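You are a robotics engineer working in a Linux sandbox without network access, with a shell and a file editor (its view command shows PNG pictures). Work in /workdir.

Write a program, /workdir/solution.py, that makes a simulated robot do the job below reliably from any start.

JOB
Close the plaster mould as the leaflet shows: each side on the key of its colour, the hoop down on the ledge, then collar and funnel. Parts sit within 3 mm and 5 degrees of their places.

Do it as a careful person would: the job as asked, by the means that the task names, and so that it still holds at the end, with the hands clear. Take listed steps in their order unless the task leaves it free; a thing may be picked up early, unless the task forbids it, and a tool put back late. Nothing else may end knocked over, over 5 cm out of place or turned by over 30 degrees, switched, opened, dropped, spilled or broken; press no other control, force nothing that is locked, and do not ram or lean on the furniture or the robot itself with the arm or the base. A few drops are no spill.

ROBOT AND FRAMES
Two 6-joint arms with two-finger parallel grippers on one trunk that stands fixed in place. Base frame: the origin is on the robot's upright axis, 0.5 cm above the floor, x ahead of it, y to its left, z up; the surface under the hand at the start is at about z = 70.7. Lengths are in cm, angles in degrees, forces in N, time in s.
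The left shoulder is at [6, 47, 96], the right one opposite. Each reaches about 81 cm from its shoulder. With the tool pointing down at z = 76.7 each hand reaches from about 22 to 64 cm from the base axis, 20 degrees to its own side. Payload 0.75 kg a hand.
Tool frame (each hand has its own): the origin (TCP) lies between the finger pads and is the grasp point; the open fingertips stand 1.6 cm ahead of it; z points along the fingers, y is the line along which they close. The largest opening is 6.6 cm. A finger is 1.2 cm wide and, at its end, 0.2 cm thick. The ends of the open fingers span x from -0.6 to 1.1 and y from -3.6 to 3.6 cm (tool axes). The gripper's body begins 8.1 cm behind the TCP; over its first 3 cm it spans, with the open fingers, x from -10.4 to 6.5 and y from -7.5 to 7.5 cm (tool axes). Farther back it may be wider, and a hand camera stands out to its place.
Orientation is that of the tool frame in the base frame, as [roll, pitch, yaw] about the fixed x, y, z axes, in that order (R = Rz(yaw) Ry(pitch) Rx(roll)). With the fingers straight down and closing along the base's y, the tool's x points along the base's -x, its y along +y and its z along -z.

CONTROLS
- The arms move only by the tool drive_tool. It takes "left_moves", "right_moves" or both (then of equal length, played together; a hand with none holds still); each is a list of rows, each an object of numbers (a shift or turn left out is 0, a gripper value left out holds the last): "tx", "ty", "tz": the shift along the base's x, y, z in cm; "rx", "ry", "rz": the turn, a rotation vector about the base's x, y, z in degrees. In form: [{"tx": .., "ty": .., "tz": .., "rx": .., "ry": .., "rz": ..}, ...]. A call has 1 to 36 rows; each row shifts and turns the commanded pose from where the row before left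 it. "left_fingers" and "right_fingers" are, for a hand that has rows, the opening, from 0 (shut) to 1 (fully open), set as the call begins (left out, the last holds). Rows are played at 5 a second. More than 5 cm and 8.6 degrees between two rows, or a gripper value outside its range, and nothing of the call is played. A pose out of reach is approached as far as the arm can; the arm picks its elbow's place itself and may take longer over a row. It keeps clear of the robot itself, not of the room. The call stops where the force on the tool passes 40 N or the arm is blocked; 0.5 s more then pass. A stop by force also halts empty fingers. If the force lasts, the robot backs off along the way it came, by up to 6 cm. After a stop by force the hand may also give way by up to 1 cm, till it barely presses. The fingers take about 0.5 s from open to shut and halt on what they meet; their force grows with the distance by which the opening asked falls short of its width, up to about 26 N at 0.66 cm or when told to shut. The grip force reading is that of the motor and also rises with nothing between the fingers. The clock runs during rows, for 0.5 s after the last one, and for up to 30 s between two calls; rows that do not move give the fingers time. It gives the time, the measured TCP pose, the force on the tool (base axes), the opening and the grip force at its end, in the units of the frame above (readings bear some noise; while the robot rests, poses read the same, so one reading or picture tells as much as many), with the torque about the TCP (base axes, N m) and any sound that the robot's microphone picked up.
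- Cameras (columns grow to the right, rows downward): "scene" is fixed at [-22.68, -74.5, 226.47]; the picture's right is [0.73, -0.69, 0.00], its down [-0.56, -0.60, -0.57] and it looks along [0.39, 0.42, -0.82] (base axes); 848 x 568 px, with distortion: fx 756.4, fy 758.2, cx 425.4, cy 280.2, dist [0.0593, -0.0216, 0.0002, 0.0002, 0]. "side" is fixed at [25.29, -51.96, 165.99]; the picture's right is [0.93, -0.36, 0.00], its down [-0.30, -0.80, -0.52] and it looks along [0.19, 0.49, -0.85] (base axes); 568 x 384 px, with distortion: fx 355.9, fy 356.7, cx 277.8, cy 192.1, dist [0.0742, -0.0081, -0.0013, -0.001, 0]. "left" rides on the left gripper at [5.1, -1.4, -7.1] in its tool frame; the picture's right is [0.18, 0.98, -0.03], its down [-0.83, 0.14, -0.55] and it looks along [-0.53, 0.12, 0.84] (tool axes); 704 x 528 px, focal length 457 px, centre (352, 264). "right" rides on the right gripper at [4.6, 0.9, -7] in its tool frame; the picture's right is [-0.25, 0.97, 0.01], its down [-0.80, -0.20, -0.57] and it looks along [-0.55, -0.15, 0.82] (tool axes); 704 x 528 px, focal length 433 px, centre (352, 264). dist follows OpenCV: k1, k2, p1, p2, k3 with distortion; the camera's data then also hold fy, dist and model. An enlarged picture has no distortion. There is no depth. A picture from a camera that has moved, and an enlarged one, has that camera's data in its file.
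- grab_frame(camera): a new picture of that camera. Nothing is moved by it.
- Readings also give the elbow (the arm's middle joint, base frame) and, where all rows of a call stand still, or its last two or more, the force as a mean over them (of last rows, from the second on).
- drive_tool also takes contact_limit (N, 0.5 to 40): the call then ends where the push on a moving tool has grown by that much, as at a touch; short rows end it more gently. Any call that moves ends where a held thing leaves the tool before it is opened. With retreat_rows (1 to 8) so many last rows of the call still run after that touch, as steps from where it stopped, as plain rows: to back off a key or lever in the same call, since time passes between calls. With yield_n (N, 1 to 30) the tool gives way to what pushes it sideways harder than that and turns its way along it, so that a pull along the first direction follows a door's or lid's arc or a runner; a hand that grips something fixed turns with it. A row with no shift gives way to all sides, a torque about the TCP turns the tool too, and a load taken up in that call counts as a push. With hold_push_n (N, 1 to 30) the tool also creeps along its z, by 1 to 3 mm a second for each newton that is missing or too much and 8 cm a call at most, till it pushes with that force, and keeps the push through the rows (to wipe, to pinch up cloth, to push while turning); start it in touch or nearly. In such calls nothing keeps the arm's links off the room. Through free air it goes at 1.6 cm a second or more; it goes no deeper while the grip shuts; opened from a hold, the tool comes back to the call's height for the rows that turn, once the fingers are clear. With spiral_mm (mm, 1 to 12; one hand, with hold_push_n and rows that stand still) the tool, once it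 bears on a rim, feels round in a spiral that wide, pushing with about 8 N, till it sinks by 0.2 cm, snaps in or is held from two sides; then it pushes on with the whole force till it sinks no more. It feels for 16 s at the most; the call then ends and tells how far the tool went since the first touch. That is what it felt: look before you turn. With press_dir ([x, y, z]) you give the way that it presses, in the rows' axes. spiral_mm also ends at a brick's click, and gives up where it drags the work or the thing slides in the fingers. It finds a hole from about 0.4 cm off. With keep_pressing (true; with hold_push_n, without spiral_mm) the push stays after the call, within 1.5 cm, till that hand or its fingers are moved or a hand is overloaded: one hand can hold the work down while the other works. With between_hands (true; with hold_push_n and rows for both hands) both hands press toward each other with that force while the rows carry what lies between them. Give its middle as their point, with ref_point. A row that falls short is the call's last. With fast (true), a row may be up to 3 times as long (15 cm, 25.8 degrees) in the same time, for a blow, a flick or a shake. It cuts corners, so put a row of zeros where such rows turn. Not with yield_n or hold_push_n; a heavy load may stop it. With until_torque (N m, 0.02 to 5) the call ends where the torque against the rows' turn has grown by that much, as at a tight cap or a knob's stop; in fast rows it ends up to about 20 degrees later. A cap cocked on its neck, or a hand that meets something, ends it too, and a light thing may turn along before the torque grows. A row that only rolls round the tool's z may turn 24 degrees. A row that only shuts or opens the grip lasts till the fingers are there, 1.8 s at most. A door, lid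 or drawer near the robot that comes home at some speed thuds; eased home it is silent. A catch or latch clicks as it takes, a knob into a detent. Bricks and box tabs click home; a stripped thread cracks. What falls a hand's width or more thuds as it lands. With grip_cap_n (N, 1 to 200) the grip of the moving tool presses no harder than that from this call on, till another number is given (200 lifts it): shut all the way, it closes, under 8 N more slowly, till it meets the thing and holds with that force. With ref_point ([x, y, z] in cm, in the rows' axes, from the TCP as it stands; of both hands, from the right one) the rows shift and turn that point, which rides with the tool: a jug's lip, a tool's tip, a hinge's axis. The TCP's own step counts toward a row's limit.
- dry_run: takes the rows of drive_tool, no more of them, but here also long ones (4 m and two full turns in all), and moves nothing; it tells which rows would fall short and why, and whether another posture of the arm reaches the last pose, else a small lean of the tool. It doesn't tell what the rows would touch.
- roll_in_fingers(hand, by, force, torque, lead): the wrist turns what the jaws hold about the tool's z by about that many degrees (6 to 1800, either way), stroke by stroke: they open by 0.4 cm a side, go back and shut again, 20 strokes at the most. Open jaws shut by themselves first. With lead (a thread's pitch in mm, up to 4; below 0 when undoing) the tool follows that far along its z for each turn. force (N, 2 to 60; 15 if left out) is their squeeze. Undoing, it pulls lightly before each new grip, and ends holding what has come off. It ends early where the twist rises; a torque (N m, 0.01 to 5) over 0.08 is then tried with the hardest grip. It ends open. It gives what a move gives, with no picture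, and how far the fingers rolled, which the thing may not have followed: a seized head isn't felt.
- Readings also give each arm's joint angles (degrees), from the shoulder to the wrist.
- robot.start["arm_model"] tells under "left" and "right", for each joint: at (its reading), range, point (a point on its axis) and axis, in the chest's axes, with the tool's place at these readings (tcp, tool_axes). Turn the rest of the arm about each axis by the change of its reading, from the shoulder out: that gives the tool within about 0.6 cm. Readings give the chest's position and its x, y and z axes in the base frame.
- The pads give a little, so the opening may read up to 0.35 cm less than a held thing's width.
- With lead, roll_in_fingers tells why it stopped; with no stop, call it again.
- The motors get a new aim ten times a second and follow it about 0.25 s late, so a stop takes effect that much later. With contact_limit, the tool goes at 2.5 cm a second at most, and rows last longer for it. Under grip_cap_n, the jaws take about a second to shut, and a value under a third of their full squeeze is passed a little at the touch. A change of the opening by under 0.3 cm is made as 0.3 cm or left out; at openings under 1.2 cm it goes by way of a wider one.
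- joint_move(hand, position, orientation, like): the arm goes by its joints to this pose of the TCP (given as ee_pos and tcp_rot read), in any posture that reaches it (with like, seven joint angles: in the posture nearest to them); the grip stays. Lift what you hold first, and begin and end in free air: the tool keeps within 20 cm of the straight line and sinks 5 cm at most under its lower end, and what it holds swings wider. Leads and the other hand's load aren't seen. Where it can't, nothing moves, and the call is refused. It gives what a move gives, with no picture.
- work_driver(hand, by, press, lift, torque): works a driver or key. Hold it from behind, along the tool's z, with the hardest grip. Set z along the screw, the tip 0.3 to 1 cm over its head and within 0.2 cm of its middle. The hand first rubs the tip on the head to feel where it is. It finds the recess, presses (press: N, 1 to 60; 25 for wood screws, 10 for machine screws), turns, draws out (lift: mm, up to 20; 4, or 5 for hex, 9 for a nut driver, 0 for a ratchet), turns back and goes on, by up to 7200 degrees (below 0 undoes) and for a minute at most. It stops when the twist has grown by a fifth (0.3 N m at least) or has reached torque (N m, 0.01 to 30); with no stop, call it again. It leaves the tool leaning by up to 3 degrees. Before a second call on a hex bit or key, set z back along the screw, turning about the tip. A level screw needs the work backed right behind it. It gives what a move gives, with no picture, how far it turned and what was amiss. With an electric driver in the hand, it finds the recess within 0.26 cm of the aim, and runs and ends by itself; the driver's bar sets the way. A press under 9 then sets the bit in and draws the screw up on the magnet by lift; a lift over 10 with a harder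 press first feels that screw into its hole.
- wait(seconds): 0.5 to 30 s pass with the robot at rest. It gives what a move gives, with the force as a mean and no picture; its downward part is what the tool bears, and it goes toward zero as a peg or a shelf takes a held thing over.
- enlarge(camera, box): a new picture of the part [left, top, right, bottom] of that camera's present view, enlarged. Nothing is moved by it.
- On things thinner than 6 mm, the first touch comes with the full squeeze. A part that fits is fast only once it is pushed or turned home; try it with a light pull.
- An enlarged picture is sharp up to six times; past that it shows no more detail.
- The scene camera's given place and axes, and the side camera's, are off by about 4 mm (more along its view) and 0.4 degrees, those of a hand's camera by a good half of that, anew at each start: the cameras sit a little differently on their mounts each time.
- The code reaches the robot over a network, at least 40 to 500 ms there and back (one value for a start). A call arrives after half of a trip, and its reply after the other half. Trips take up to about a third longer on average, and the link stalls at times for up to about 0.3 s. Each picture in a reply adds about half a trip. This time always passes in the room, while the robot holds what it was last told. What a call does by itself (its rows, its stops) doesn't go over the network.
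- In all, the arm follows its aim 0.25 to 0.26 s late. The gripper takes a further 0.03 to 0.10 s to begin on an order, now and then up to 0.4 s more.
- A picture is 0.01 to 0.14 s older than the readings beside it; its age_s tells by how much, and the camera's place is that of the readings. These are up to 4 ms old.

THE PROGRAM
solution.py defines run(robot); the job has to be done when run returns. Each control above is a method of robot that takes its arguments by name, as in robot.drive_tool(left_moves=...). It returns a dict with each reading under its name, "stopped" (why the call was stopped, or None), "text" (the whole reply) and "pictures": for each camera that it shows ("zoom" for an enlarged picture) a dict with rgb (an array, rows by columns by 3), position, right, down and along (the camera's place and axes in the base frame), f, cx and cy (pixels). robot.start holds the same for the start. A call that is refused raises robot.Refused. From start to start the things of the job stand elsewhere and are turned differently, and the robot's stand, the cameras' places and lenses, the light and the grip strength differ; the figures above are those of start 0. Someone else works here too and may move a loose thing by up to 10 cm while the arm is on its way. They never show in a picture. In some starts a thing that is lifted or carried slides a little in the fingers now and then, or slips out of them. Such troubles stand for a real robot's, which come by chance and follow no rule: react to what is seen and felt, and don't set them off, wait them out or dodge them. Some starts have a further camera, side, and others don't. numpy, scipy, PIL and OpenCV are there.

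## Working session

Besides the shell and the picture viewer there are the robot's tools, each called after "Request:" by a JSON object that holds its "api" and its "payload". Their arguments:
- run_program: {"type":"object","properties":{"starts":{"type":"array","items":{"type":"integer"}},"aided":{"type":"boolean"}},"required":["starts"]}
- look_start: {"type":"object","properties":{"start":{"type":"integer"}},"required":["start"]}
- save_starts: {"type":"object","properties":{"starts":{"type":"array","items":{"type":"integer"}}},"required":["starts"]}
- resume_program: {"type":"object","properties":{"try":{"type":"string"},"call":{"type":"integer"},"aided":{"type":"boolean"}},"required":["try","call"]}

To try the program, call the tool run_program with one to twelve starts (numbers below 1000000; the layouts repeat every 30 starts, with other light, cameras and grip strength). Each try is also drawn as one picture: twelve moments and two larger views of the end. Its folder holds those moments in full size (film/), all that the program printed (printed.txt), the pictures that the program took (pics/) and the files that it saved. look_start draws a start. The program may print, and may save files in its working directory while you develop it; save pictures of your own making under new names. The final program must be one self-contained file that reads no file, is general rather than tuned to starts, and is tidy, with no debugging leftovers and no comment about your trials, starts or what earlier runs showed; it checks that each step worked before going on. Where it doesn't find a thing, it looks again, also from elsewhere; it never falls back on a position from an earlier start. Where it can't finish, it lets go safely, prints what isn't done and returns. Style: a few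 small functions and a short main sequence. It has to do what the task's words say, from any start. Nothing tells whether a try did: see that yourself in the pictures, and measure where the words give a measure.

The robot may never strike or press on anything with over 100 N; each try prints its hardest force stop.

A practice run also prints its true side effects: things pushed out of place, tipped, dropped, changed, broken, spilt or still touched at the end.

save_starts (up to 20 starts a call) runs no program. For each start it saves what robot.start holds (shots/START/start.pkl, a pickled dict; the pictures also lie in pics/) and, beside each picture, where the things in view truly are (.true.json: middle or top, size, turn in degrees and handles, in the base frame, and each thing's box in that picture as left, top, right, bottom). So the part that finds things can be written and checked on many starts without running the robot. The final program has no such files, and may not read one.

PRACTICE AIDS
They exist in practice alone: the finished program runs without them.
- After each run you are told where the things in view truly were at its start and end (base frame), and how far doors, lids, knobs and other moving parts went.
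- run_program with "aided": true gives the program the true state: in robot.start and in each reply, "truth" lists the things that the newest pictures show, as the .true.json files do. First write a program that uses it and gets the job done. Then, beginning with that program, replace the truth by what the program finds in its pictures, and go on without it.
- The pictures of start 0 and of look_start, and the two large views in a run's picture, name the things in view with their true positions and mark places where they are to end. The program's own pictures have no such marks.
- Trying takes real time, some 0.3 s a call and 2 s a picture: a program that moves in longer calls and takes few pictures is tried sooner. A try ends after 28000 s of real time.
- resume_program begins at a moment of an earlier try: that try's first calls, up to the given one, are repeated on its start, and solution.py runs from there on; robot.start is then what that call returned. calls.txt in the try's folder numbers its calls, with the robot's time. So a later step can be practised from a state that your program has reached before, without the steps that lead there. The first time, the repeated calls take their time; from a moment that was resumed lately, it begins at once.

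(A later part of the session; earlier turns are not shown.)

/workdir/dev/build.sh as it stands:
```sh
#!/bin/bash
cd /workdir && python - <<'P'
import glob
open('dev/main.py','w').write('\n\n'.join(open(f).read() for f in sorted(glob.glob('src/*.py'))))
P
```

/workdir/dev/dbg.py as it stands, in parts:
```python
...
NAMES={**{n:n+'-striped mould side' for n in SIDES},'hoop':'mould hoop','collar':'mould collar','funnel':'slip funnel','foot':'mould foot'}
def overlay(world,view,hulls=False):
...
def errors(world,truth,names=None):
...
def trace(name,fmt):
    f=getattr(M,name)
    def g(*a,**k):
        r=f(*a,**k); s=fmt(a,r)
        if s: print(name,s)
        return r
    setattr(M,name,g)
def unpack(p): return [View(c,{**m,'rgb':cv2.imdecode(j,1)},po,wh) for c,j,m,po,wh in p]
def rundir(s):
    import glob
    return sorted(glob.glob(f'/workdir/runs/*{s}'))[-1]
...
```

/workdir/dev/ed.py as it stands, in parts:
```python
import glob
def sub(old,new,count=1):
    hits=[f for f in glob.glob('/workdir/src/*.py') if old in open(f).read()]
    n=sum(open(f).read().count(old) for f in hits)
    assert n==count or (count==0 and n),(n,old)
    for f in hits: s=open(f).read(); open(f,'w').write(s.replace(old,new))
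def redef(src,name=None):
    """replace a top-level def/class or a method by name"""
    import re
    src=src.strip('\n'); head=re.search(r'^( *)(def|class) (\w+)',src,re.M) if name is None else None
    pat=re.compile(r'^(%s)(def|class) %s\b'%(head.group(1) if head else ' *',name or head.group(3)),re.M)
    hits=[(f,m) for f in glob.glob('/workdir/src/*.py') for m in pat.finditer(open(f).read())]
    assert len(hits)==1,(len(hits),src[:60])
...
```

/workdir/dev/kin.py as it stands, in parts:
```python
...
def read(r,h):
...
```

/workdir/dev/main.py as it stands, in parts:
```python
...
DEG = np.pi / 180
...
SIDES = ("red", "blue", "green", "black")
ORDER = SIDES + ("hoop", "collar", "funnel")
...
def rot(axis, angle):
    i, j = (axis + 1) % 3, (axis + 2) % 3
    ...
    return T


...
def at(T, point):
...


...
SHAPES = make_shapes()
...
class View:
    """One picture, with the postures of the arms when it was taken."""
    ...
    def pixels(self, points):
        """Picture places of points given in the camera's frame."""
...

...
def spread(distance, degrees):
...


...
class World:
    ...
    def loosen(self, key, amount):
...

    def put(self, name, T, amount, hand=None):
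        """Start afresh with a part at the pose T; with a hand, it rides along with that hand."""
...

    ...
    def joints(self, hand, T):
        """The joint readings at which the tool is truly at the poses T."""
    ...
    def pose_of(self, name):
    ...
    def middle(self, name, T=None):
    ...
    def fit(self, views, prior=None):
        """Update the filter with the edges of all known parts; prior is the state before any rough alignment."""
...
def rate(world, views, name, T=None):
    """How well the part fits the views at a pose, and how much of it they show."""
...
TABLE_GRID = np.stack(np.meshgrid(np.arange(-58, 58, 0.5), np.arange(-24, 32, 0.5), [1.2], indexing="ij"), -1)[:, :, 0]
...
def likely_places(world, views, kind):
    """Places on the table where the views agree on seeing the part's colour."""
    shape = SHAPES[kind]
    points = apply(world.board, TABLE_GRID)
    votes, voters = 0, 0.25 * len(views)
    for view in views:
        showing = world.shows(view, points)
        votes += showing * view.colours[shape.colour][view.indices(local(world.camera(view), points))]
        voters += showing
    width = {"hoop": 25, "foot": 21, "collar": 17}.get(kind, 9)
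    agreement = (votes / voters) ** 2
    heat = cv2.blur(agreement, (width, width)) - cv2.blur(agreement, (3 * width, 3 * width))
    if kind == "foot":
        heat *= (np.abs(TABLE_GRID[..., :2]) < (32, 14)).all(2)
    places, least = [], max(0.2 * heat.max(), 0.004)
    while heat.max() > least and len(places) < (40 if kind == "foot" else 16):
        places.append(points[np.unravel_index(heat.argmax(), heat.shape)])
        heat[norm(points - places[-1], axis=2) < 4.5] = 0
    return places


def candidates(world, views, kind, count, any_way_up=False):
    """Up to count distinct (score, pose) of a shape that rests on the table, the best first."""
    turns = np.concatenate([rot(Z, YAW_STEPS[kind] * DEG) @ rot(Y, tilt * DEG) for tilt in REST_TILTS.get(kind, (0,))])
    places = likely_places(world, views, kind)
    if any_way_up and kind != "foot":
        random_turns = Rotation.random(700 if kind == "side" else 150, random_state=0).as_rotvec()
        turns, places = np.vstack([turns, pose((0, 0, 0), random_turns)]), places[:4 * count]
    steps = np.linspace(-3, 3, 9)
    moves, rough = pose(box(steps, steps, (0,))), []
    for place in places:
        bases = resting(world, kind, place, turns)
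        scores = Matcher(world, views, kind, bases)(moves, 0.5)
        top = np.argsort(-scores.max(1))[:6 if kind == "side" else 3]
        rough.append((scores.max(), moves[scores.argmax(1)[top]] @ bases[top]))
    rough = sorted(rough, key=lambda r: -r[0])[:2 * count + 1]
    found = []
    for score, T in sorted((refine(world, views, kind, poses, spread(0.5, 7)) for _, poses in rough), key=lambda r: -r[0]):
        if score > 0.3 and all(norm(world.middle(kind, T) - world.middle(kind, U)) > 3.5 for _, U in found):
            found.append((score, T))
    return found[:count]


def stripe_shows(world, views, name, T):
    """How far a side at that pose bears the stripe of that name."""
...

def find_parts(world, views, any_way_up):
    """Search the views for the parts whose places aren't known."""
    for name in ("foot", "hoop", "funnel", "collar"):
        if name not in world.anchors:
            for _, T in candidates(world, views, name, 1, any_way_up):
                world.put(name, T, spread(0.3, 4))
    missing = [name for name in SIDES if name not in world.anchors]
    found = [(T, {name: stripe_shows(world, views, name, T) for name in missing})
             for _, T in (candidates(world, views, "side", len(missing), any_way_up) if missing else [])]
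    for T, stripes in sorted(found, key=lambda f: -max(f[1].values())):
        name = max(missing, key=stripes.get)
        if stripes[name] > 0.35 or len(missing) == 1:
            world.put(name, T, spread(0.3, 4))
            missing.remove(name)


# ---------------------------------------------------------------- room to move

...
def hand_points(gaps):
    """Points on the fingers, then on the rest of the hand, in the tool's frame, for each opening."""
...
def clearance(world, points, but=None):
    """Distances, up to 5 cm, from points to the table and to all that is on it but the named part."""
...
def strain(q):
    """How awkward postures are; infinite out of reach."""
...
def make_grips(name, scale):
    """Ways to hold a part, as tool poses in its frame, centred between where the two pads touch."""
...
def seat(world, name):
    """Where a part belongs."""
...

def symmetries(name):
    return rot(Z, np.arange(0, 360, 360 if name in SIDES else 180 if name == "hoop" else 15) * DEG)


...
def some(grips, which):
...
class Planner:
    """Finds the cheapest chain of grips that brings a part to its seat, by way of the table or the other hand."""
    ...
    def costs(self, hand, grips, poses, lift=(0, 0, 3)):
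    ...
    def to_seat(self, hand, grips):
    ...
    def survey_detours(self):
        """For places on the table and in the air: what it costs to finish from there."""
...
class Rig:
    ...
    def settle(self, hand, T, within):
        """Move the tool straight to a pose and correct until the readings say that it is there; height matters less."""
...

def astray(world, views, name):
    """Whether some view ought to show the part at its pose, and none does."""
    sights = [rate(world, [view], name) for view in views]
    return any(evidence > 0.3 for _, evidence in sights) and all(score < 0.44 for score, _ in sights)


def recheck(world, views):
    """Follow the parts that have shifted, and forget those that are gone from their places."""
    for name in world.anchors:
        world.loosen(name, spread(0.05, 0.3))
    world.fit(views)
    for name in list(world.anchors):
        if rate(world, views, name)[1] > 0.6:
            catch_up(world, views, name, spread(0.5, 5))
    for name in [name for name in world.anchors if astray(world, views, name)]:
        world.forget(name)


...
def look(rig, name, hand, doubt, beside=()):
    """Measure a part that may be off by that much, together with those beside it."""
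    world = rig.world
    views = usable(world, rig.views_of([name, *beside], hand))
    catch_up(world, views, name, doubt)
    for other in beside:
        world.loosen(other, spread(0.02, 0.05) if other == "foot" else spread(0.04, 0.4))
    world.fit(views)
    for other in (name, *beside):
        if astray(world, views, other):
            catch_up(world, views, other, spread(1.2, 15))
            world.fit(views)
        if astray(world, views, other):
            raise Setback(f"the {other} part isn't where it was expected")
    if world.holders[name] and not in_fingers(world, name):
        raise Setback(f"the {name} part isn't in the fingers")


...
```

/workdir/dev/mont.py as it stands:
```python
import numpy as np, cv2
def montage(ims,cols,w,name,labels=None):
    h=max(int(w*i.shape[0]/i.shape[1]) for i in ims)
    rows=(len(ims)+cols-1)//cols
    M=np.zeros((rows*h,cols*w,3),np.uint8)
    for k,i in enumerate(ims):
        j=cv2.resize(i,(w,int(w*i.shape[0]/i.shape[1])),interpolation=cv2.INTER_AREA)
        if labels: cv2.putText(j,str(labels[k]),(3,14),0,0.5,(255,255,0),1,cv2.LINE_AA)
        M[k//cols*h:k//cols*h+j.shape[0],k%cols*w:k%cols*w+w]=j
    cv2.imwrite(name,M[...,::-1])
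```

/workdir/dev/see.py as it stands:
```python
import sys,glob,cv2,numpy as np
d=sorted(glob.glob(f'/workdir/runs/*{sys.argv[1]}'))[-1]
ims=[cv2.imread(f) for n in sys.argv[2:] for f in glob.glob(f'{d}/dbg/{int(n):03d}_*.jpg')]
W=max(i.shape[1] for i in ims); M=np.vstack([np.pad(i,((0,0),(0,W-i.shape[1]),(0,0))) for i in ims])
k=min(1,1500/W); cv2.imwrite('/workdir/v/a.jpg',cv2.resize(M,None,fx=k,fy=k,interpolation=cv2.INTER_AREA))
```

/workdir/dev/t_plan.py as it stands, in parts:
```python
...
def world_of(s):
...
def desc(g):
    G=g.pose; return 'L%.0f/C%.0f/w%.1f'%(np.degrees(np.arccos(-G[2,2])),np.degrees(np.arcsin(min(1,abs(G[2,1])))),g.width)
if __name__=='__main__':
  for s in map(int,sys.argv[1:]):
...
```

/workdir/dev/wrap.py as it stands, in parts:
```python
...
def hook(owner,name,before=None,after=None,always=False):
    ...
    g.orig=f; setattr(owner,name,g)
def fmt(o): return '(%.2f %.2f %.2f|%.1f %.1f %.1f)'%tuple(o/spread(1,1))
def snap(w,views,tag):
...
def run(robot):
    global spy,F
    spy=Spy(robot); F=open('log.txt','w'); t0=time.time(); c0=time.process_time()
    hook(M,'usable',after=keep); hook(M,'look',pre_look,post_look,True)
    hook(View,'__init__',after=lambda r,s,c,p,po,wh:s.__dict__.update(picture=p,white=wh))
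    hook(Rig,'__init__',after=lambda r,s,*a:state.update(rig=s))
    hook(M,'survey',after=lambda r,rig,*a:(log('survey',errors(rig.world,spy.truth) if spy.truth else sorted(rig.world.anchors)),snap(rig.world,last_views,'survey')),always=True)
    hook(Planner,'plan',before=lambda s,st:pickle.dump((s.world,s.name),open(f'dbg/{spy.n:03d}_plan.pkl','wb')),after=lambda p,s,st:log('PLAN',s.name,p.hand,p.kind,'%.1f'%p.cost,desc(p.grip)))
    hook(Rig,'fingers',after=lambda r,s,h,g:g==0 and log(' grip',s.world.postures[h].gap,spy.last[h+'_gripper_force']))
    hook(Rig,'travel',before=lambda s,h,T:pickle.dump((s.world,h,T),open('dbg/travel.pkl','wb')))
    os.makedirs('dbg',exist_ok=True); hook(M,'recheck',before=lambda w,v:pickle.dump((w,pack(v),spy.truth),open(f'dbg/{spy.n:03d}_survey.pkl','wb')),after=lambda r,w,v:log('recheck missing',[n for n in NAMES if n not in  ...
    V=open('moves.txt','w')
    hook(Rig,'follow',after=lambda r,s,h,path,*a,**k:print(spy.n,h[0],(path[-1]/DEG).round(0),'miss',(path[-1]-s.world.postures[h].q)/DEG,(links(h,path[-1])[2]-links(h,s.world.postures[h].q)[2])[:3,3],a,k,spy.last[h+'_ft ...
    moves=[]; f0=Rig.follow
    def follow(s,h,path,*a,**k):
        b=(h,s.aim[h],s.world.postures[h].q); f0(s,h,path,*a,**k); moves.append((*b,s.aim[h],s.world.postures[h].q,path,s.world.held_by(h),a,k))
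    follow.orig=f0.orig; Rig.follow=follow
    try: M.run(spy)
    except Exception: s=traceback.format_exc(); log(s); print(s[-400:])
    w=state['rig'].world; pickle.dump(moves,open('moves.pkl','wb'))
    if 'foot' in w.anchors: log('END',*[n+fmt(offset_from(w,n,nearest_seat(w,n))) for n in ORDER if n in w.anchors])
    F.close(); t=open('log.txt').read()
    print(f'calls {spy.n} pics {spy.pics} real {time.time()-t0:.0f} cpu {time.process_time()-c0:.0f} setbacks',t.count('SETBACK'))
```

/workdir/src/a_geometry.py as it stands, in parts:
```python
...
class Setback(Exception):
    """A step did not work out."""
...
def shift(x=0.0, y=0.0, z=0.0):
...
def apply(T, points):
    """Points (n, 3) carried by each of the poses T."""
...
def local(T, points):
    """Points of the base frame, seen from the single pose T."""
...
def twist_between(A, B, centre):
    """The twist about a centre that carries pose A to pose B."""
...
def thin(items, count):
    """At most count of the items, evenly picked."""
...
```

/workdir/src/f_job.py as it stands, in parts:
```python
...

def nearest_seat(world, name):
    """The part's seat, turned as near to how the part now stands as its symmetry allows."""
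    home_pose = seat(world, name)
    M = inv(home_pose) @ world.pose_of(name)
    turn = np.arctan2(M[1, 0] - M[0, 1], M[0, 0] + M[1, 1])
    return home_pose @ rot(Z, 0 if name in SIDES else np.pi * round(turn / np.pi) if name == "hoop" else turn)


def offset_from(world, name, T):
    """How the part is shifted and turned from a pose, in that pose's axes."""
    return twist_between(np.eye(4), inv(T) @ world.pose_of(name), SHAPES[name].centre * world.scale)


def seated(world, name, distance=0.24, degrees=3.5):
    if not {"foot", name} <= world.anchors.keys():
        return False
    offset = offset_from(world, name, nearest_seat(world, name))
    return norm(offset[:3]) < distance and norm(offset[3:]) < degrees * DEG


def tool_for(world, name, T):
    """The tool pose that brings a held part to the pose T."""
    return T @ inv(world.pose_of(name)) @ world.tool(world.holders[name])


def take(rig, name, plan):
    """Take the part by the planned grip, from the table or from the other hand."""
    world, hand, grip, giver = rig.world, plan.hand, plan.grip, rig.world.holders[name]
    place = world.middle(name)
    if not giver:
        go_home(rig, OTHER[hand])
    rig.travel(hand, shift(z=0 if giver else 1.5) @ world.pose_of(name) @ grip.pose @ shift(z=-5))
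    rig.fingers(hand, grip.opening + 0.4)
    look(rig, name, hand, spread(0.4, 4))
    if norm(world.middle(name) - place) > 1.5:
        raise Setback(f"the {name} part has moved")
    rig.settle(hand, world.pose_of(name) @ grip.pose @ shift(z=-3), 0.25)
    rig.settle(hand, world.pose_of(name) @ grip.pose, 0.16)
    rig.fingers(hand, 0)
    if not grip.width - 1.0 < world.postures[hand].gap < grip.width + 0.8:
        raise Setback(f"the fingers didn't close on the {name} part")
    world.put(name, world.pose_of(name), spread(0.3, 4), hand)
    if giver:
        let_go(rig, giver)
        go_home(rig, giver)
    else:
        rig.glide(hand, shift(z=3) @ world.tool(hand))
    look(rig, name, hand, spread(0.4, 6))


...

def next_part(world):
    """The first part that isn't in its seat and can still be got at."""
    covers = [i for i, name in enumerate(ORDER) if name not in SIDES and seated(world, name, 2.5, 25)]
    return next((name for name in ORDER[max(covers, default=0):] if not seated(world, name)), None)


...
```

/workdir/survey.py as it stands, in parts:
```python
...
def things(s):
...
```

```bash
cd /workdir && sed -n '/^\[22[0-9] /,/^\[27[0-9] /p' runs/016_start39/log.txt | cut -c1-160; sed -n '/^\[242 /,/^\[283 /p' runs/016_start42/log.txt | cut -c1-200 | head -8; head -5 runs/016_start48/log.txt; python dev/see.py 016_start39 235 293
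```

```text
[221 324s]  grip 3.04 26.0
[225 326s]  look collar scleri 0.80/2.0 chg (0.05 0.07 -0.01|-0.0 0.1 1.0)  coll:0.09/0/0
[225 326s] PLAN collar right seat 0.0 L30 C0 b-125 z2.0 w3.24 cam-
[229 333s]  look collar scleri 0.79/2.2 chg (0.02 0.04 -0.10|0.1 -0.1 0.5) seat (-0.10 -0.37 1.60|-0.6 -0.2 0.0)  coll:0.06/1/0
[235 340s]  look collar scleri 0.73/2.1 chg (-0.01 0.01 0.00|-0.1 0.1 -0.1) seat (-0.09 -0.03 0.96|-0.1 0.1 0.0)  coll:0.07/0/0
[235 340s] SETBACK look the blue part isn't where it was expected
[239 345s]  look collar scleri 0.79/2.1 chg (0.01 0.06 0.12|0.0 -0.3 1.4) seat (-0.02 0.07 4.12|-0.3 -0.0 -0.0)  coll:0.09/0/0
[243 351s]  look collar scleri 0.78/1.8 chg (0.06 -0.01 -0.12|0.1 0.4 -0.2)  coll:0.07/0/0
[269 385s] recheck missing []
[269 385s] survey  red:0.03/0/0 blue:0.15/1/-1 gree:0.07/0/0 blac:0.09/0/-1 hoop:0.12/0/-0 coll:0.13/-0/0 funn:0.06/0/0 foot:0.34/0/-0
[269 385s] PLAN collar left seat 0.7 L20 C0 b-117 z1.2 w3.15 cam-
[275 400s]  look collar riscle 0.73/2.8 chg (-0.01 0.02 -0.04|-0.0 0.1 0.1)  coll:0.12/-0/0
[242 353s]  look hoop scrile 0.78/1.6 chg (0.01 -0.01 -0.01|-0.1 -0.1 -0.0) seat (0.09 0.10 0.03|-0.3 -0.4 0.1)  hoop:0.02/0/-0
[242 353s] PLAN collar right table 5.5 L20 C0 b-138 z1.1 w2.99 cam-
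[249 374s]  look collar scleri 0.77/2.7 chg (0.01 0.01 -0.00|-0.0 0.1 -0.3)  coll:0.07/0/0
[253 382s]  grip 0.0 22.9
[277 410s] recheck missing ['collar']
[277 410s] survey  red:0.11/1/1 blue:0.12/1/-1 gree:0.16/0/0 blac:0.13/0/-1 hoop:0.08/0/-0 coll:0.04/0/0 funn:0.12/0/0 foot:0.74/1/-0
[277 410s] PLAN collar right table 6.8 L40 C0 b6 z1.6 w3.00 cam-
[283 432s]  look collar lescri 0.71/2.1 chg (0.02 0.03 -0.03|0.2 -0.0 0.8)  coll:0.04/0/0
[12 14s] recheck missing ['red', 'blue', 'green', 'black', 'hoop', 'collar', 'funnel']
[12 14s] survey  red:56.88/11/-73 blue:0.05/0/-0 gree:0.12/0/-0 blac:0.06/0/-0 hoop:0.21/0/0 coll:0.09/0/0 funn:0.09/1/0 foot:0.73/0/-0
[12 14s] SETBACK plan no grip brings the red part to its place
[34 75s] recheck missing ['red']
[34 75s] survey  red:0.13/1/-0 blue:0.07/0/-0 gree:0.11/1/-0 blac:0.08/0/-0 hoop:0.19/0/-0 coll:0.09/0/0 funn:0.11/1/0 foot:0.74/0/-0
```

View /workdir/v/a.jpg

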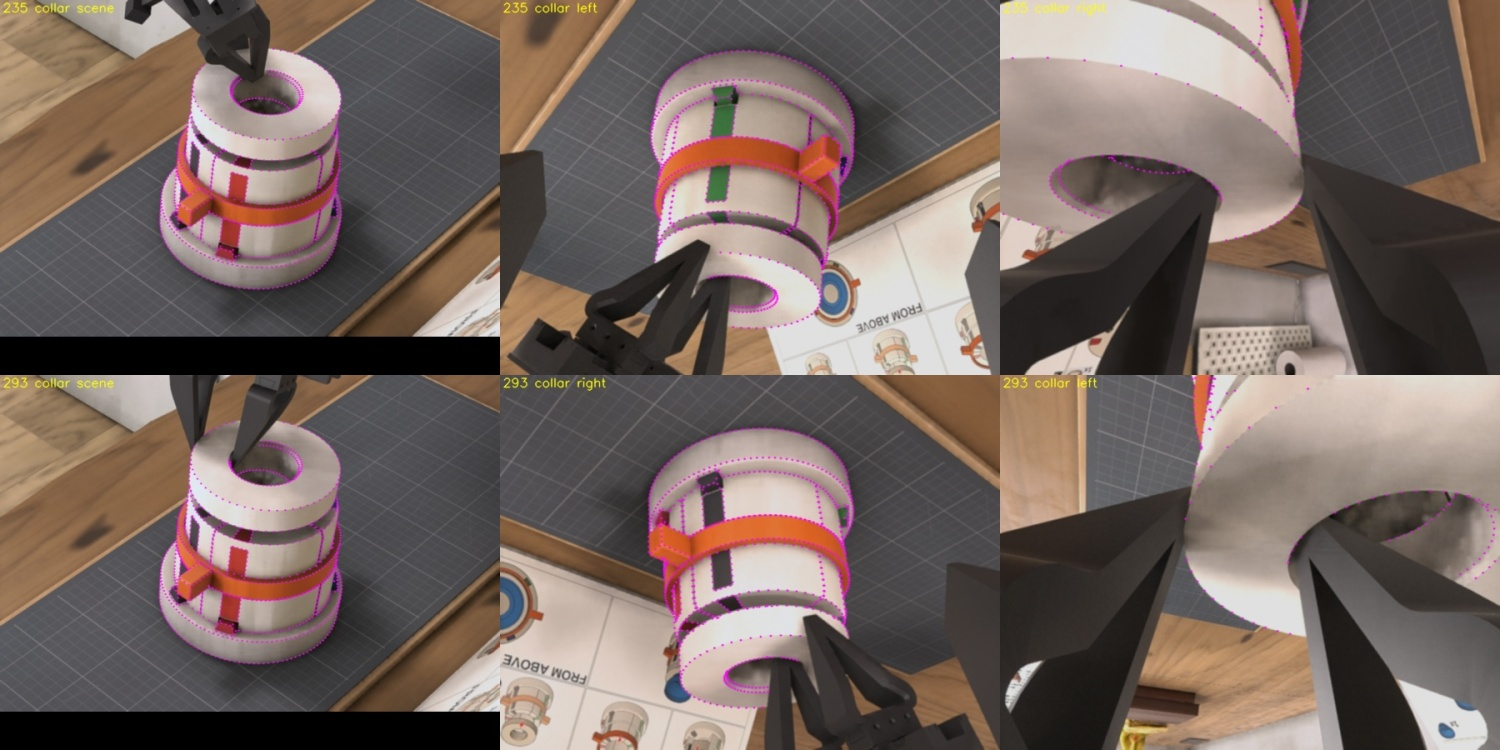

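```bash
cd /workdir && export OMP_NUM_THREADS=1 OPENBLAS_NUM_THREADS=1 && cat > dev/t_survey.py <<'E'
import sys,pickle; sys.path.insert(0,'dev')
from dbg import *
from mont import montage
w,p,truth=pickle.load(open(f'{rundir(sys.argv[1])}/dbg/{int(sys.argv[2]):03d}_survey.pkl','rb')); views=unpack(p)
trace('candidates',lambda a,r:f'{a[2]} '+' '.join('%.2f@%s'%(s,w.middle(a[2],T).round(0)) for s,T in r))
if len(sys.argv)>4: trace('likely_places',lambda a,r:f'{a[2]} {np.array(r).reshape(-1,3)[:,:2].round(0).tolist()}'); trace('refine',lambda a,r:'%s %.2f@%s'%(a[2],r[0],w.middle(a[2],r[1]).round(0)))
recheck(w,views); find_parts(w,views,len(sys.argv)>3 and sys.argv[3]=='1'); w.fit(views)
if truth: print(errors(w,truth))
for n in w.anchors: print(n,' '.join('%.2f/%.1f'%rate(w,[v],n) for v in views))
montage([overlay(w,v) for v in views],4,400,'v/a.jpg',[v.camera for v in views])
E
python dev/t_survey.py 016_start48 12 0 v | grep -E "side|^red| red"; python - <<'E'
import pickle
for f in ('249','277_survey'):
    d=pickle.load(open(f'/workdir/runs/016_start42/dbg/{f}.pkl','rb')); t=d[-1]['mould collar']; print(t['centre'],t['yaw'])
E
```

```text
likely_places side [[57.0, -9.0], [54.0, -31.0], [43.0, 22.0], [66.0, -4.0], [65.0, 16.0], [40.0, 7.0], [66.0, 5.0], [65.0, 11.0], [66.0, -16.0], [66.0, -8.0], [56.0, -14.0], [79.0, 20.0], [67.0, -20.0], [74.0, 20.0], [38.0, 3.0], [43.0, 17.0]]
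refine side 0.69@[ 56. -10.  76.]
refine side 0.61@[43. 21. 76.]
refine side 0.66@[40.  6. 76.]
refine side 0.66@[40.  6. 76.]
refine side 0.70@[ 56. -10.  76.]
refine side 0.62@[43. 21. 76.]
refine side 0.48@[75. 18. 96.]
refine side 0.48@[ 55. -32.  76.]
refine side 0.44@[69. -5. 76.]
candidates side 0.70@[ 56. -10.  76.] 0.66@[40.  6. 76.] 0.62@[43. 21. 76.] 0.48@[75. 18. 96.]
 red:56.87/11/-73 blue:0.05/1/-0 gree:0.11/0/-0 blac:0.06/0/-0 hoop:0.20/0/0 coll:0.09/0/0 funn:0.21/2/0 foot:0.76/0/-0
red 0.44/1.0 0.19/0.6 0.22/0.3 0.36/1.0 0.45/1.0 0.00/0.0 0.00/0.0 0.35/1.0Traceback (most recent call last):
  File "<stdin>", line 3, in <module>
ModuleNotFoundError: No module named 'main'
```

View /workdir/v/a.jpg

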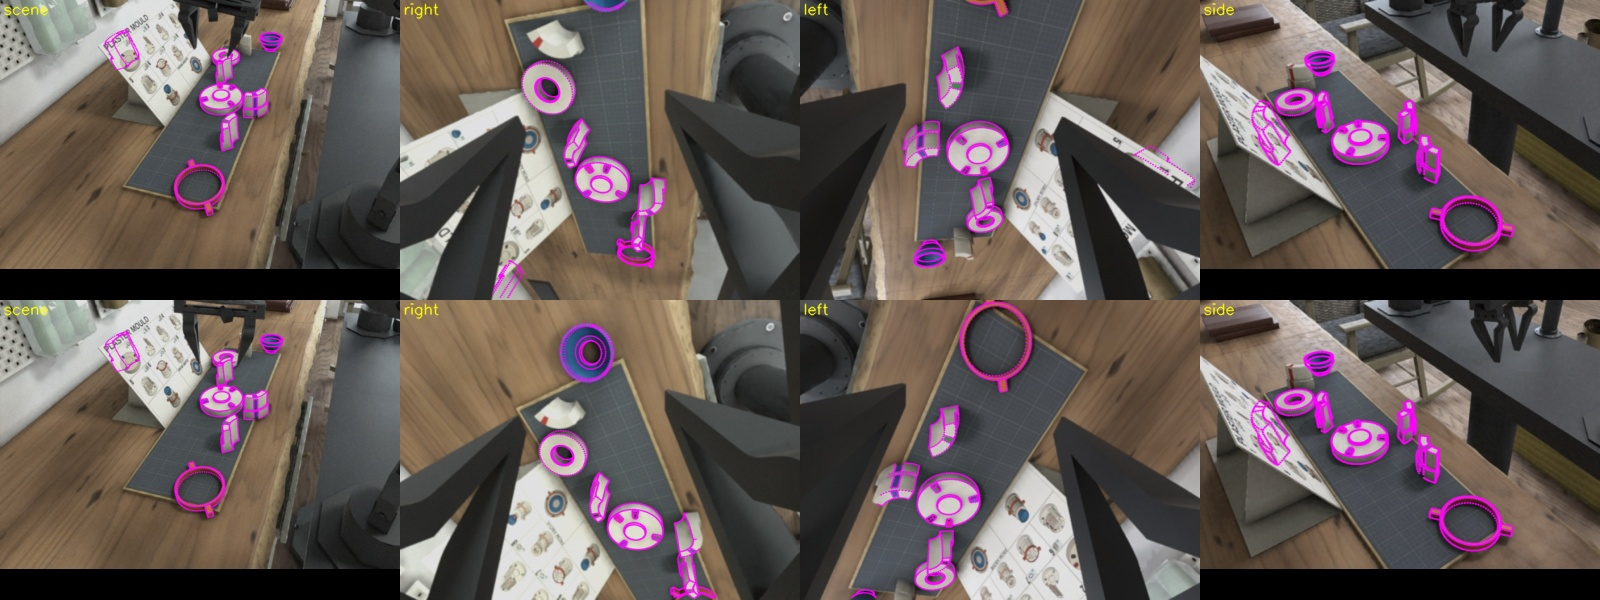

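```bash
cd /workdir && export OMP_NUM_THREADS=1 OPENBLAS_NUM_THREADS=1 && python - <<'E'
import sys,pickle; sys.path.insert(0,'dev')
for f in ('249','277_survey'):
    d=pickle.load(open(f'/workdir/runs/016_start42/dbg/{f}.pkl','rb')); t=d[-1]['mould collar']; print(t['centre'],t['yaw'])
from ed import *
sub("""        heat *= (np.abs(TABLE_GRID[..., :2]) < (32, 14)).all(2)
""","""        heat *= (np.abs(TABLE_GRID[..., :2]) < (32, 14)).all(2)
    if world.leaflet is not None:
        x, y, _ = np.moveaxis(local(world.leaflet, points), -1, 0)
        heat *= (np.abs(x) > 22) | (y < 13)
""")
sub("""        if score > 0.3 and all(norm(world.middle(kind, T) - world.middle(kind, U)) > 3.5 for _, U in found):
""","""        lies = abs(clearance(world, apply(T, SHAPES[kind].skin * world.scale)).min()) < 0.9 or kind == "foot"
        if lies and score > 0.3 and all(norm(world.middle(kind, T) - world.middle(kind, U)) > 3.5 for _, U in found):
""")
redef('''
def find_parts(world, views, any_way_up):
    """Search the views for the parts whose places aren't known."""
    for name in ("foot", "hoop", "funnel", "collar"):
        if name not in world.anchors:
            for score, T in candidates(world, views, name, 1, any_way_up)[:1]:
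                if score > 0.42:
                    world.put(name, T, spread(0.3, 4))
    missing = [name for name in SIDES if name not in world.anchors]
    found = [(score, T, {name: stripe_shows(world, views, name, T) for name in missing})
             for score, T in (candidates(world, views, "side", len(missing), any_way_up) if missing else [])]
    for score, T, stripes in sorted(found, key=lambda f: -f[0] - 0.5 * max(f[2].values())):
        name = max(missing, key=stripes.get, default=None)
        if name and (stripes[name] > 0.35 or len(missing) == 1 and score > 0.5):
            world.put(name, T, spread(0.3, 4))
            missing.remove(name)
''')
sub("    return found[:count]","    return found")
sub('"""Up to count distinct (score, pose) of a shape that rests on the table, the best first."""','"""Distinct (score, pose) of a shape, of which count rest on the table; the best first."""')
sub('''def symmetries(name):''','''def nearest_seat(world, name):
    """The part's seat, turned as near to how the part now stands as its symmetry allows."""
    home_pose = seat(world, name)
    M = inv(home_pose) @ world.pose_of(name)
    turn = np.arctan2(M[1, 0] - M[0, 1], M[0, 0] + M[1, 1])
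    return home_pose @ rot(Z, 0 if name in SIDES else np.pi * round(turn / np.pi) if name == "hoop" else turn)


def offset_from(world, name, T):
    """How the part is shifted and turned from a pose, in that pose's axes."""
    return twist_between(np.eye(4), inv(T) @ world.pose_of(name), SHAPES[name].centre * world.scale)


def seated(world, name, distance=0.24, degrees=3.5):
    if not {"foot", name} <= world.anchors.keys():
        return False
    offset = offset_from(world, name, nearest_seat(world, name))
    return norm(offset[:3]) < distance and norm(offset[3:]) < degrees * DEG


def covered(world):
    """The parts that a later part holds in place."""
    tops = [i for i, name in enumerate(ORDER)
            if name not in SIDES and seated(world, name, 1.5, 12) and not world.holders[name]]
    return ORDER[:max(tops, default=0)]


def symmetries(name):''')
s=open('src/f_job.py').read(); s=s[:s.index('def nearest_seat')]+s[s.index('def tool_for'):]; open('src/f_job.py','w').write(s)
redef('''
def next_part(world):
    """The first part that isn't in its seat and can still be got at."""
    return next((name for name in ORDER[len(covered(world)):] if not seated(world, name)), None)
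''')
redef('''
def astray(world, views, name):
    """Whether some view ought to show the part at its pose, and none does."""
    if name in covered(world):
        return False
    sights = [rate(world, [view], name) for view in views]
    in_mould = name != "foot" and seated(world, name, 0.5, 6)
    least_evidence, least_score = (0.45, 0.36) if in_mould else (0.3, 0.44)
    return any(evidence > least_evidence for _, evidence in sights) and all(score < least_score for score, _ in sights)
''')
sub("        if rate(world, views, name)[1] > 0.6:","        if name not in covered(world) and rate(world, views, name)[1] > 0.6:")
sub("""    for other in beside:
        world.loosen(other, spread(0.02, 0.05) if other == "foot" else spread(0.04, 0.4))""","""    for other in beside:
        world.loosen(other, spread(0.02, 0.05) if other in ("foot", *covered(world)) else spread(0.04, 0.4))""")
sub("""    look(rig, name, hand, spread(0.4, 4))
    if norm(world.middle(name) - place) > 1.5:
        raise Setback(f"the {name} part has moved")
    rig.settle(hand, world.pose_of(name) @ grip.pose @ shift(z=-3), 0.25)
    rig.settle(hand, world.pose_of(name) @ grip.pose, 0.16)
""","""    for distance, within in ((3, 0.25), (0, 0.16)):
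        look(rig, name, hand, spread(0.4, 4))
        if norm(world.middle(name) - place) > 1.5:
            raise Setback(f"the {name} part has moved")
        rig.settle(hand, world.pose_of(name) @ grip.pose @ shift(z=-distance), within)
""")
s=open('dev/wrap.py').read().replace("hook(M,'usable',after=keep);","hook(M,'usable',after=keep); hook(M,'close_mould'); hook(M,'withdraw');"); open('dev/wrap.py','w').write(s)
E
dev/build.sh; python dev/t_survey.py 016_start48 12 0| grep -E "side|^red| red"; cat dev/t_detect.py; (python dev/t_plan.py 15 20 26 2 &  python dev/t_plan.py 16 28 1 5 7; wait)
```

```text
[61.4, -14.2, 72.9] 94.0
[61.8, -6.3, 72.9] 96.0
candidates side 0.70@[ 56. -10.  76.] 0.66@[40.  6. 76.] 0.62@[43. 21. 76.] 0.48@[ 55. -32.  76.]
 red:0.11/1/-0 blue:0.06/1/0 gree:0.12/0/-0 blac:0.06/1/-0 hoop:0.22/0/0 coll:0.11/1/0 funn:0.24/2/0 foot:0.74/0/-0
red 0.46/0.7 0.83/1.0 0.27/1.0 0.51/0.9 0.22/0.3 0.78/1.0 0.30/0.4 0.50/0.9
import sys,pickle,time,glob; sys.path.insert(0,'dev')
from dbg import *
import kin
from mont import *
ims=[];lab=[]
for s in sys.argv[1:]:
    L=pickle.load(open(glob.glob(f'runs/0[01][09]_start{s}/survey.pkl')[0],'rb')); truth=L[-1][2]
    w=World(); white={c:np.full(3,170.) for c in L[0][1]}; kept=[]; t0=time.time()
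    for k in (0,1):
        r,P,_=L[k]
        w.postures={h:Posture(joints_for(h,kin.read(r,h)),6.6) for h in HANDS}
        for c in P: white[c]=white_of(P[c]['rgb'],white[c])
        views=[View(c,P[c],w.postures,white[c]) for c in P]
        if 'foot' not in w.anchors: find_foot(w,views)
        if 'foot' not in w.anchors: print('no foot'); continue
        for h in HANDS: w.loosen(h,JOINT_ERROR*.08)
        for v in sorted(views,key=lambda v:-rate(w,[v],'foot')[1]):
            prior=w.x.copy()
            if align(w,v): w.fit([v],prior); kept.append(v)
        w.board=w.pose_of('foot')
    t1=time.time()
    find_leaflet(w,kept); find_parts(w,kept); t2=time.time(); w.fit(kept); t3=time.time()
    print(s,len(kept),'t %.0f %.0f %.0f'%(t1-t0,t2-t1,t3-t2),'sc %.3f'%(w.scale-truth['mould foot']['size'][0]/14),errors(w,truth),np.array([rate(w,kept,n)[0] for n in NAMES if n in w.anchors]),flush=True)
    ims+=[overlay(w,v,True) for v in views]; lab+=[f'{s} {v.camera}' for v in views]
montage(ims[:12],4,500,'v/a.jpg',lab)
15: |red 6.0 rL10>TABLE rL40 |blue 9.0 lL40>TABLE lL60 |gree 6.3 lL10>TABLE rL40 |blac 5.0 rL34/C16 |hoop FAIL |coll 1.9 rL40 |funn 1.2 rL40 27s
16: |red 21.9 rL90/C90>AIR lL20>TABLE rL60 |blue 8.3 lL52/C16 |gree 4.5 lL25/C16 |blac 8.7 rL40>TABLE lL40 |hoop 1.3 lL35 |coll 7.2 rL20>TABLE lL40 |funn 5.5 rL10>TABLE lL40 39s
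20: |red 1.2 rL20 |blue 1.2 lL30 |gree FAIL |blac 6.1 lL20>TABLE rL10 |hoop 0.2 lL30 |coll 0.6 rL20 |funn 0.4 rL20 23s
28: |red 2.8 rL40 |blue 8.1 lL40>TABLE lL50 |gree 6.0 lL10>TABLE rL40 |blac 10.0 rL30>TABLE rL25/C16 |hoop 9.5 lL20>AIR rL40 |coll 1.8 rL40 |funn 1.1 rL40 27s
26: |red 7.9 rL50>TABLE rL20 |blue 6.9 lL60/C8 |gree FAIL |blac 1.9 rL20 |hoop 8.1 lL5>TABLE rL45 |coll 0.6 rL20 |funn 0.4 rL20 25s
1: |red 0.9 rL20 |blue 6.9 lL30>TABLE lL40 |gree 14.7 lL90>AIR rL20 |blac 1.3 rL20 |hoop 5.0 lL10>TABLE lL40 |coll 0.6 rL20 |funn 0.3 rL20 19s
2: |red 7.4 rL10>TABLE rL60 |blue 5.9 lL10>TABLE lL40 |gree 4.6 lL31/C8 |blac 7.2 rL10>TABLE lL40 |hoop 10.8 lL50>TABLE rL50 |coll 5.7 rL50 |funn 3.8 rL50 27s
5: |red 2.0 rL40 |blue 13.2 rL90/C90>AIR lL30 |gree 1.2 rL30 |blac 6.5 rL20>TABLE lL30 |hoop 0.0 lL30 |coll 1.4 rL30 |funn 0.9 rL30 21s
7: |red 2.2 lL40 |blue 5.8 lL34/C16 |gree 18.4 lL90>AIR rL10>TABLE lL10 |blac 0.4 lL10 |hoop 0.0 lL30 |coll 7.0 rL40>TABLE lL10 |funn 4.3 rL0>TABLE lL0 26s
```

```bash
cd /workdir && export OMP_NUM_THREADS=1 OPENBLAS_NUM_THREADS=1 && ls shots | tr '\n' ' '; python - <<'E'
import sys,pickle; sys.path.insert(0,'dev'); sys.path.insert(0,'.')
from t_plan import *
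from mont import montage
ims=[]
for s in (15,20,26,19):
    w=world_of(s); print(s,'scale %.3f'%w.scale,{n:(w.middle(n).round(0)[:2].tolist(),things(s)[k]['yaw'],things(s)[k].get('tilt')) for n,k in NAMES.items()})
    d=pickle.load(open(f'shots/{s}/start.pkl','rb'))
    for c in ('scene','side'):
        p=d['pictures'][c]; v=View(c,p,w.postures,np.full(3,225.)); uv=v.pixels(local(v.mount,apply(w.board,box((-45,45),(-16,25),(0,8))))); lo=uv.min(0).clip(0).astype(int); hi=uv.max(0).astype(int)
        if s!=15: ims.append(p['rgb'][lo[1]:hi[1],lo[0]:hi[0]])
montage(ims,3,500,'v/a.jpg',['20','20','26','26','19','19'])
E
```

```text
0 1 10 11 12 13 14 15 16 17 18 19 2 20 21 22 23 24 25 26 27 28 29 3 30 31 32 33 34 35 36 37 38 4 5 6 61 7 8 9 15 scale 1.000 {'red': ([51.0, -16.0], 135.0, 0), 'blue': ([66.0, 10.0], -96.0, 0), 'green': ([50.0, 30.0], -81.0, 0), 'black': ([55.0, -41.0], -79.0, 0), 'hoop': ([62.0, 31.0], -6.0, 0), 'collar': ([69.0, -41.0], 97.0, 16), 'funnel': ([54.0, -32.0], 153.0, 0), 'foot': ([61.0, -3.0], -84.0, 0)}
20 scale 1.007 {'red': ([56.0, -16.0], -131.0, 0), 'blue': ([40.0, -11.0], -9.0, 0), 'green': ([73.0, 21.0], -135.0, 98), 'black': ([56.0, 9.0], 14.0, 0), 'hoop': ([50.0, 26.0], 126.0, 0), 'collar': ([55.0, -26.0], -34.0, 0), 'funnel': ([40.0, -41.0], -53.0, 15), 'foot': ([51.0, -2.0], -94.0, 0)}
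26 scale 1.007 {'red': ([61.0, 4.0], 99.0, 0), 'blue': ([47.0, -19.0], -10.0, 0), 'green': ([38.0, 11.0], -61.0, 98), 'black': ([62.0, -22.0], -170.0, 0), 'hoop': ([57.0, 28.0], 131.0, 0), 'collar': ([58.0, -34.0], -127.0, 0), 'funnel': ([47.0, -44.0], -5.0, 0), 'foot': ([56.0, -9.0], -95.0, 0)}
19 scale 0.993 {'red': ([50.0, -11.0], -63.0, 0), 'blue': ([41.0, 0.0], 82.0, 98), 'green': ([52.0, -18.0], 150.0, 0), 'black': ([50.0, 19.0], 94.0, 0), 'hoop': ([54.0, 38.0], 128.0, 0), 'collar': ([64.0, -18.0], -100.0, 0), 'funnel': ([54.0, -31.0], -176.0, 0), 'foot': ([59.0, 4.0], -88.0, 0)}
```

View /workdir/v/a.jpg

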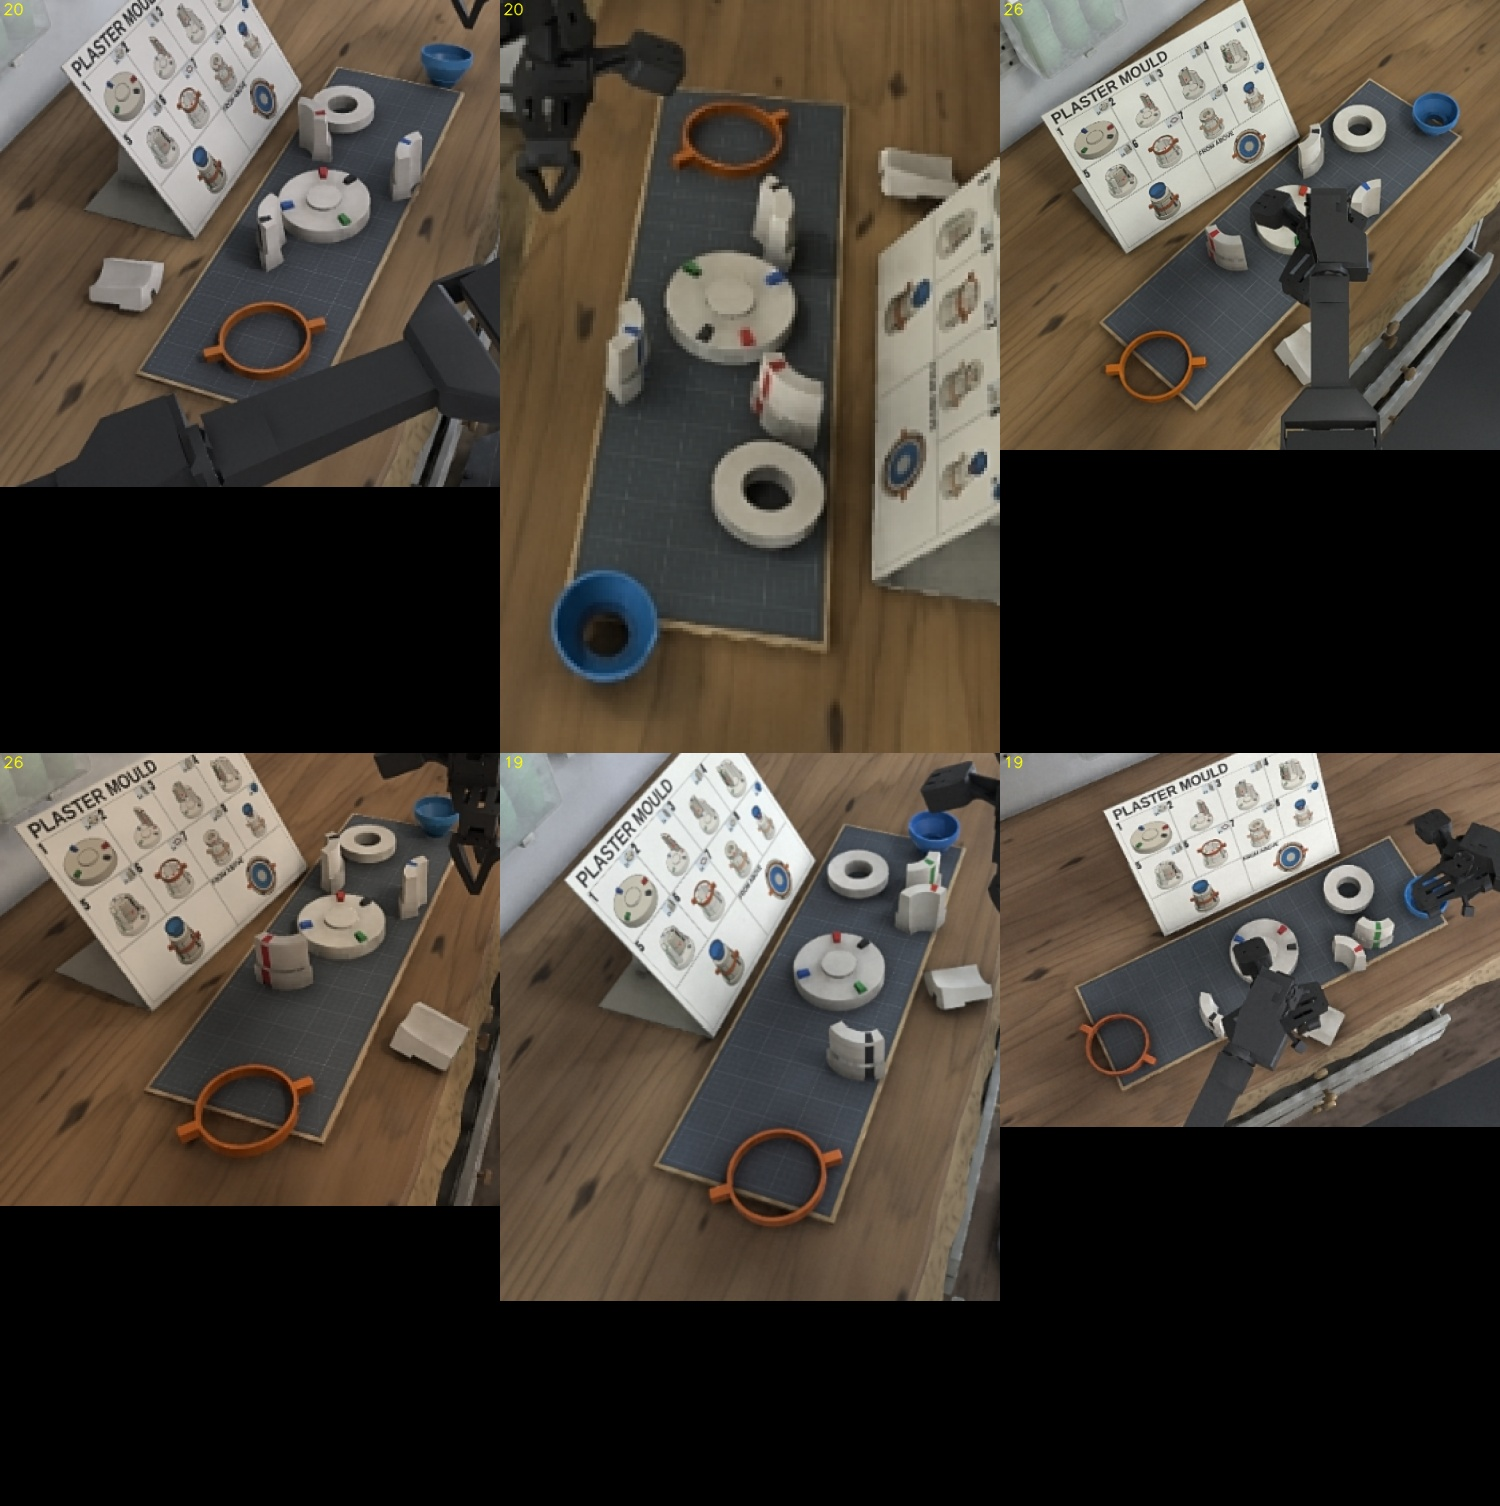

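```bash
cd /workdir && export OMP_NUM_THREADS=1 OPENBLAS_NUM_THREADS=1 && cat > dev/t_why.py <<'E'
import sys,pickle; sys.path.insert(0,'dev'); sys.path.insert(0,'.')
from t_plan import *
def why(w,n):
    P=Planner(w,n); G=P.grips; P.survey_detours(); spots,from_spot,air,takers,from_air=P.detours
    print(n,'grips',len(G.cost),'spots',len(spots),np.isfinite(from_spot).sum(),'seat',{h:np.isfinite(P.to_seat(h,G)[2]).sum() for h in HANDS})
    for h in HANDS:
        c=P.costs(h,G,w.pose_of(n)[None])[0]; tools=w.pose_of(n)@G.pose; q=w.joints(h,tools); st=strain(q)
        room=clearance(w,apply(tools,hand_points(G.opening)),n); k=len(PALM_POINTS); fr=room[:,:-k].min(1); pr=room[:,-k:].min(1)
        free=(fr>-.2)&(pr>0)
        print(' ',h,'ok',np.isfinite(c).sum(),'free',free.sum())
        for i in thin(np.flatnonzero(free&(q[:,2]>20*DEG)),12): print('    ',desc(some(G,i)),(q[i]/DEG).round(0),'%.1f %.1f'%(fr[i],pr[i]),c[i].round(1))
if __name__=='__main__':
  for a in sys.argv[1:]:
    s,n=a.split(':'); w=world_of(int(s))
    for k in ORDER[:ORDER.index(n)]: w.put(k,seat(w,k),spread(.1,1))
    why(w,n)
    if n=='hoop':
        G=make_grips(n,1.0)
        for h in HANDS:
            tools=seat(w,n)@G.pose; q=w.joints(h,tools); room=clearance(w,apply(tools,hand_points(G.opening)),n).min(1)
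            for i in np.argsort(-q[:,2])[:4]: print(h,desc(some(G,i)),(q[i]/DEG).round(),room[i])
E
python dev/t_why.py 26:green 20:green 15:hoop
```

```text
green grips 2008 spots 72 72 seat {'left': np.int64(0), 'right': np.int64(620)}
  left ok 0 free 6
     L70/C0/w2.2 [-69.  74.  43.  44. 102. 160.] -0.1 0.0 inf
     L80/C0/w2.2 [-70.  64.  62.  47.  88. 153.] -0.1 0.6 inf
     L90/C0/w2.2 [-71.  57.  77.  52.  75. 146.] -0.0 1.1 inf
     L80/C0/w2.2 [-70.  66.  59.  47.  88. -26.] -0.1 0.0 inf
     L90/C0/w2.2 [-71.  58.  74.  52.  75. -33.] -0.1 0.7 inf
     L90/C0/w2.2 [ -30.   72.   44.  -40.   99. -147.] -0.0 0.0 inf
  right ok 0 free 6
     L70/C0/w2.2 [  63.   54.   89. -170.   22.  106.] -0.1 0.0 inf
     L80/C0/w2.2 [  67.   54.   86. -128.   21.   69.] -0.1 0.6 inf
     L90/C0/w2.2 [ 71.  56.  79. -93.  27.  38.] -0.0 1.1 inf
     L80/C0/w2.2 [  66.   54.   86. -131.   21. -109.] -0.1 0.0 inf
     L90/C0/w2.2 [  70.   56.   80.  -96.   27. -140.] -0.1 0.7 inf
green grips 2008 spots 72 72 seat {'left': np.int64(502), 'right': np.int64(554)}
  left ok 0 free 1
     L90/C0/w2.2 [-15.  64.  62. -77.  19.  12.] -0.0 0.0 inf
  right ok 0 free 1
hoop grips 84 spots 36 0 seat {'left': np.int64(0), 'right': np.int64(0)}
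  left ok 32 free 65
     L30/C0/w1.3 [ -18.   69.   39.   30.   80. -110.] 1.4 4.8 inf
     L15/C0/w1.3 [ -13.   64.   46.   16.   73. -102.] 1.4 5.0 1.2
     L5/C0/w1.3 [ -6.  62.  49.  -5.  69. -88.] 1.4 5.0 0.9
     L25/C0/w1.3 [  1.  66.  46. -26.  74. -75.] 1.4 5.0 1.5
     L45/C0/w1.3 [  7.  75.  35. -44.  85. -67.] 1.4 1.3 inf
     L15/C0/w1.3 [-18.  67.  40. -16.  71.  82.] 0.4 5.0 2.5
     L20/C0/w1.3 [-16.  66.  43.  20.  75.  74.] 1.4 5.0 1.8
     L0/C0/w1.3 [-9. 62. 48.  0. 69. 87.] 1.4 5.0 0.9
     L20/C0/w1.3 [ -1.  64.  47. -21.  72. 102.] 1.4 5.0 1.1
     L40/C0/w1.3 [  5.  71.  40. -40.  81. 111.] 1.4 4.2 inf
     L20/C0/w1.3 [-16.  66.  43. -21.  69. -93.] 0.4 5.0 1.9
     L0/C0/w1.3 [ -23.   72.   28.   -0.   80. -107.] 0.4 5.0 inf
  right ok 0 free 65
left L70/C0/w1.3 [-24.  73.  43. -83.  55. -71.] -0.5837257007820966
left L70/C0/w1.3 [-24.  72.  43. -83.  55. 108.] 1.406945824623108
left L65/C0/w1.3 [-24.  71.  43. -76.  54. -77.] 0.6668472418077585
left L75/C0/w1.3 [-23.  74.  43. -89.  57. 113.] 1.3308837413787842
right L30/C0/w1.3 [ 40.  78.  11. -26. 107. 120.] -0.6000000238418579
right L25/C0/w1.3 [ 39.  77.  11. -22. 105. 120.] -0.3799999952316284
right L20/C0/w1.3 [ 38.  76.  11. -17. 102. 119.] -0.1599999964237213
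right L15/C0/w1.3 [ 36.  76.  11. -13. 100. 119.] 0.10000000149011612
```

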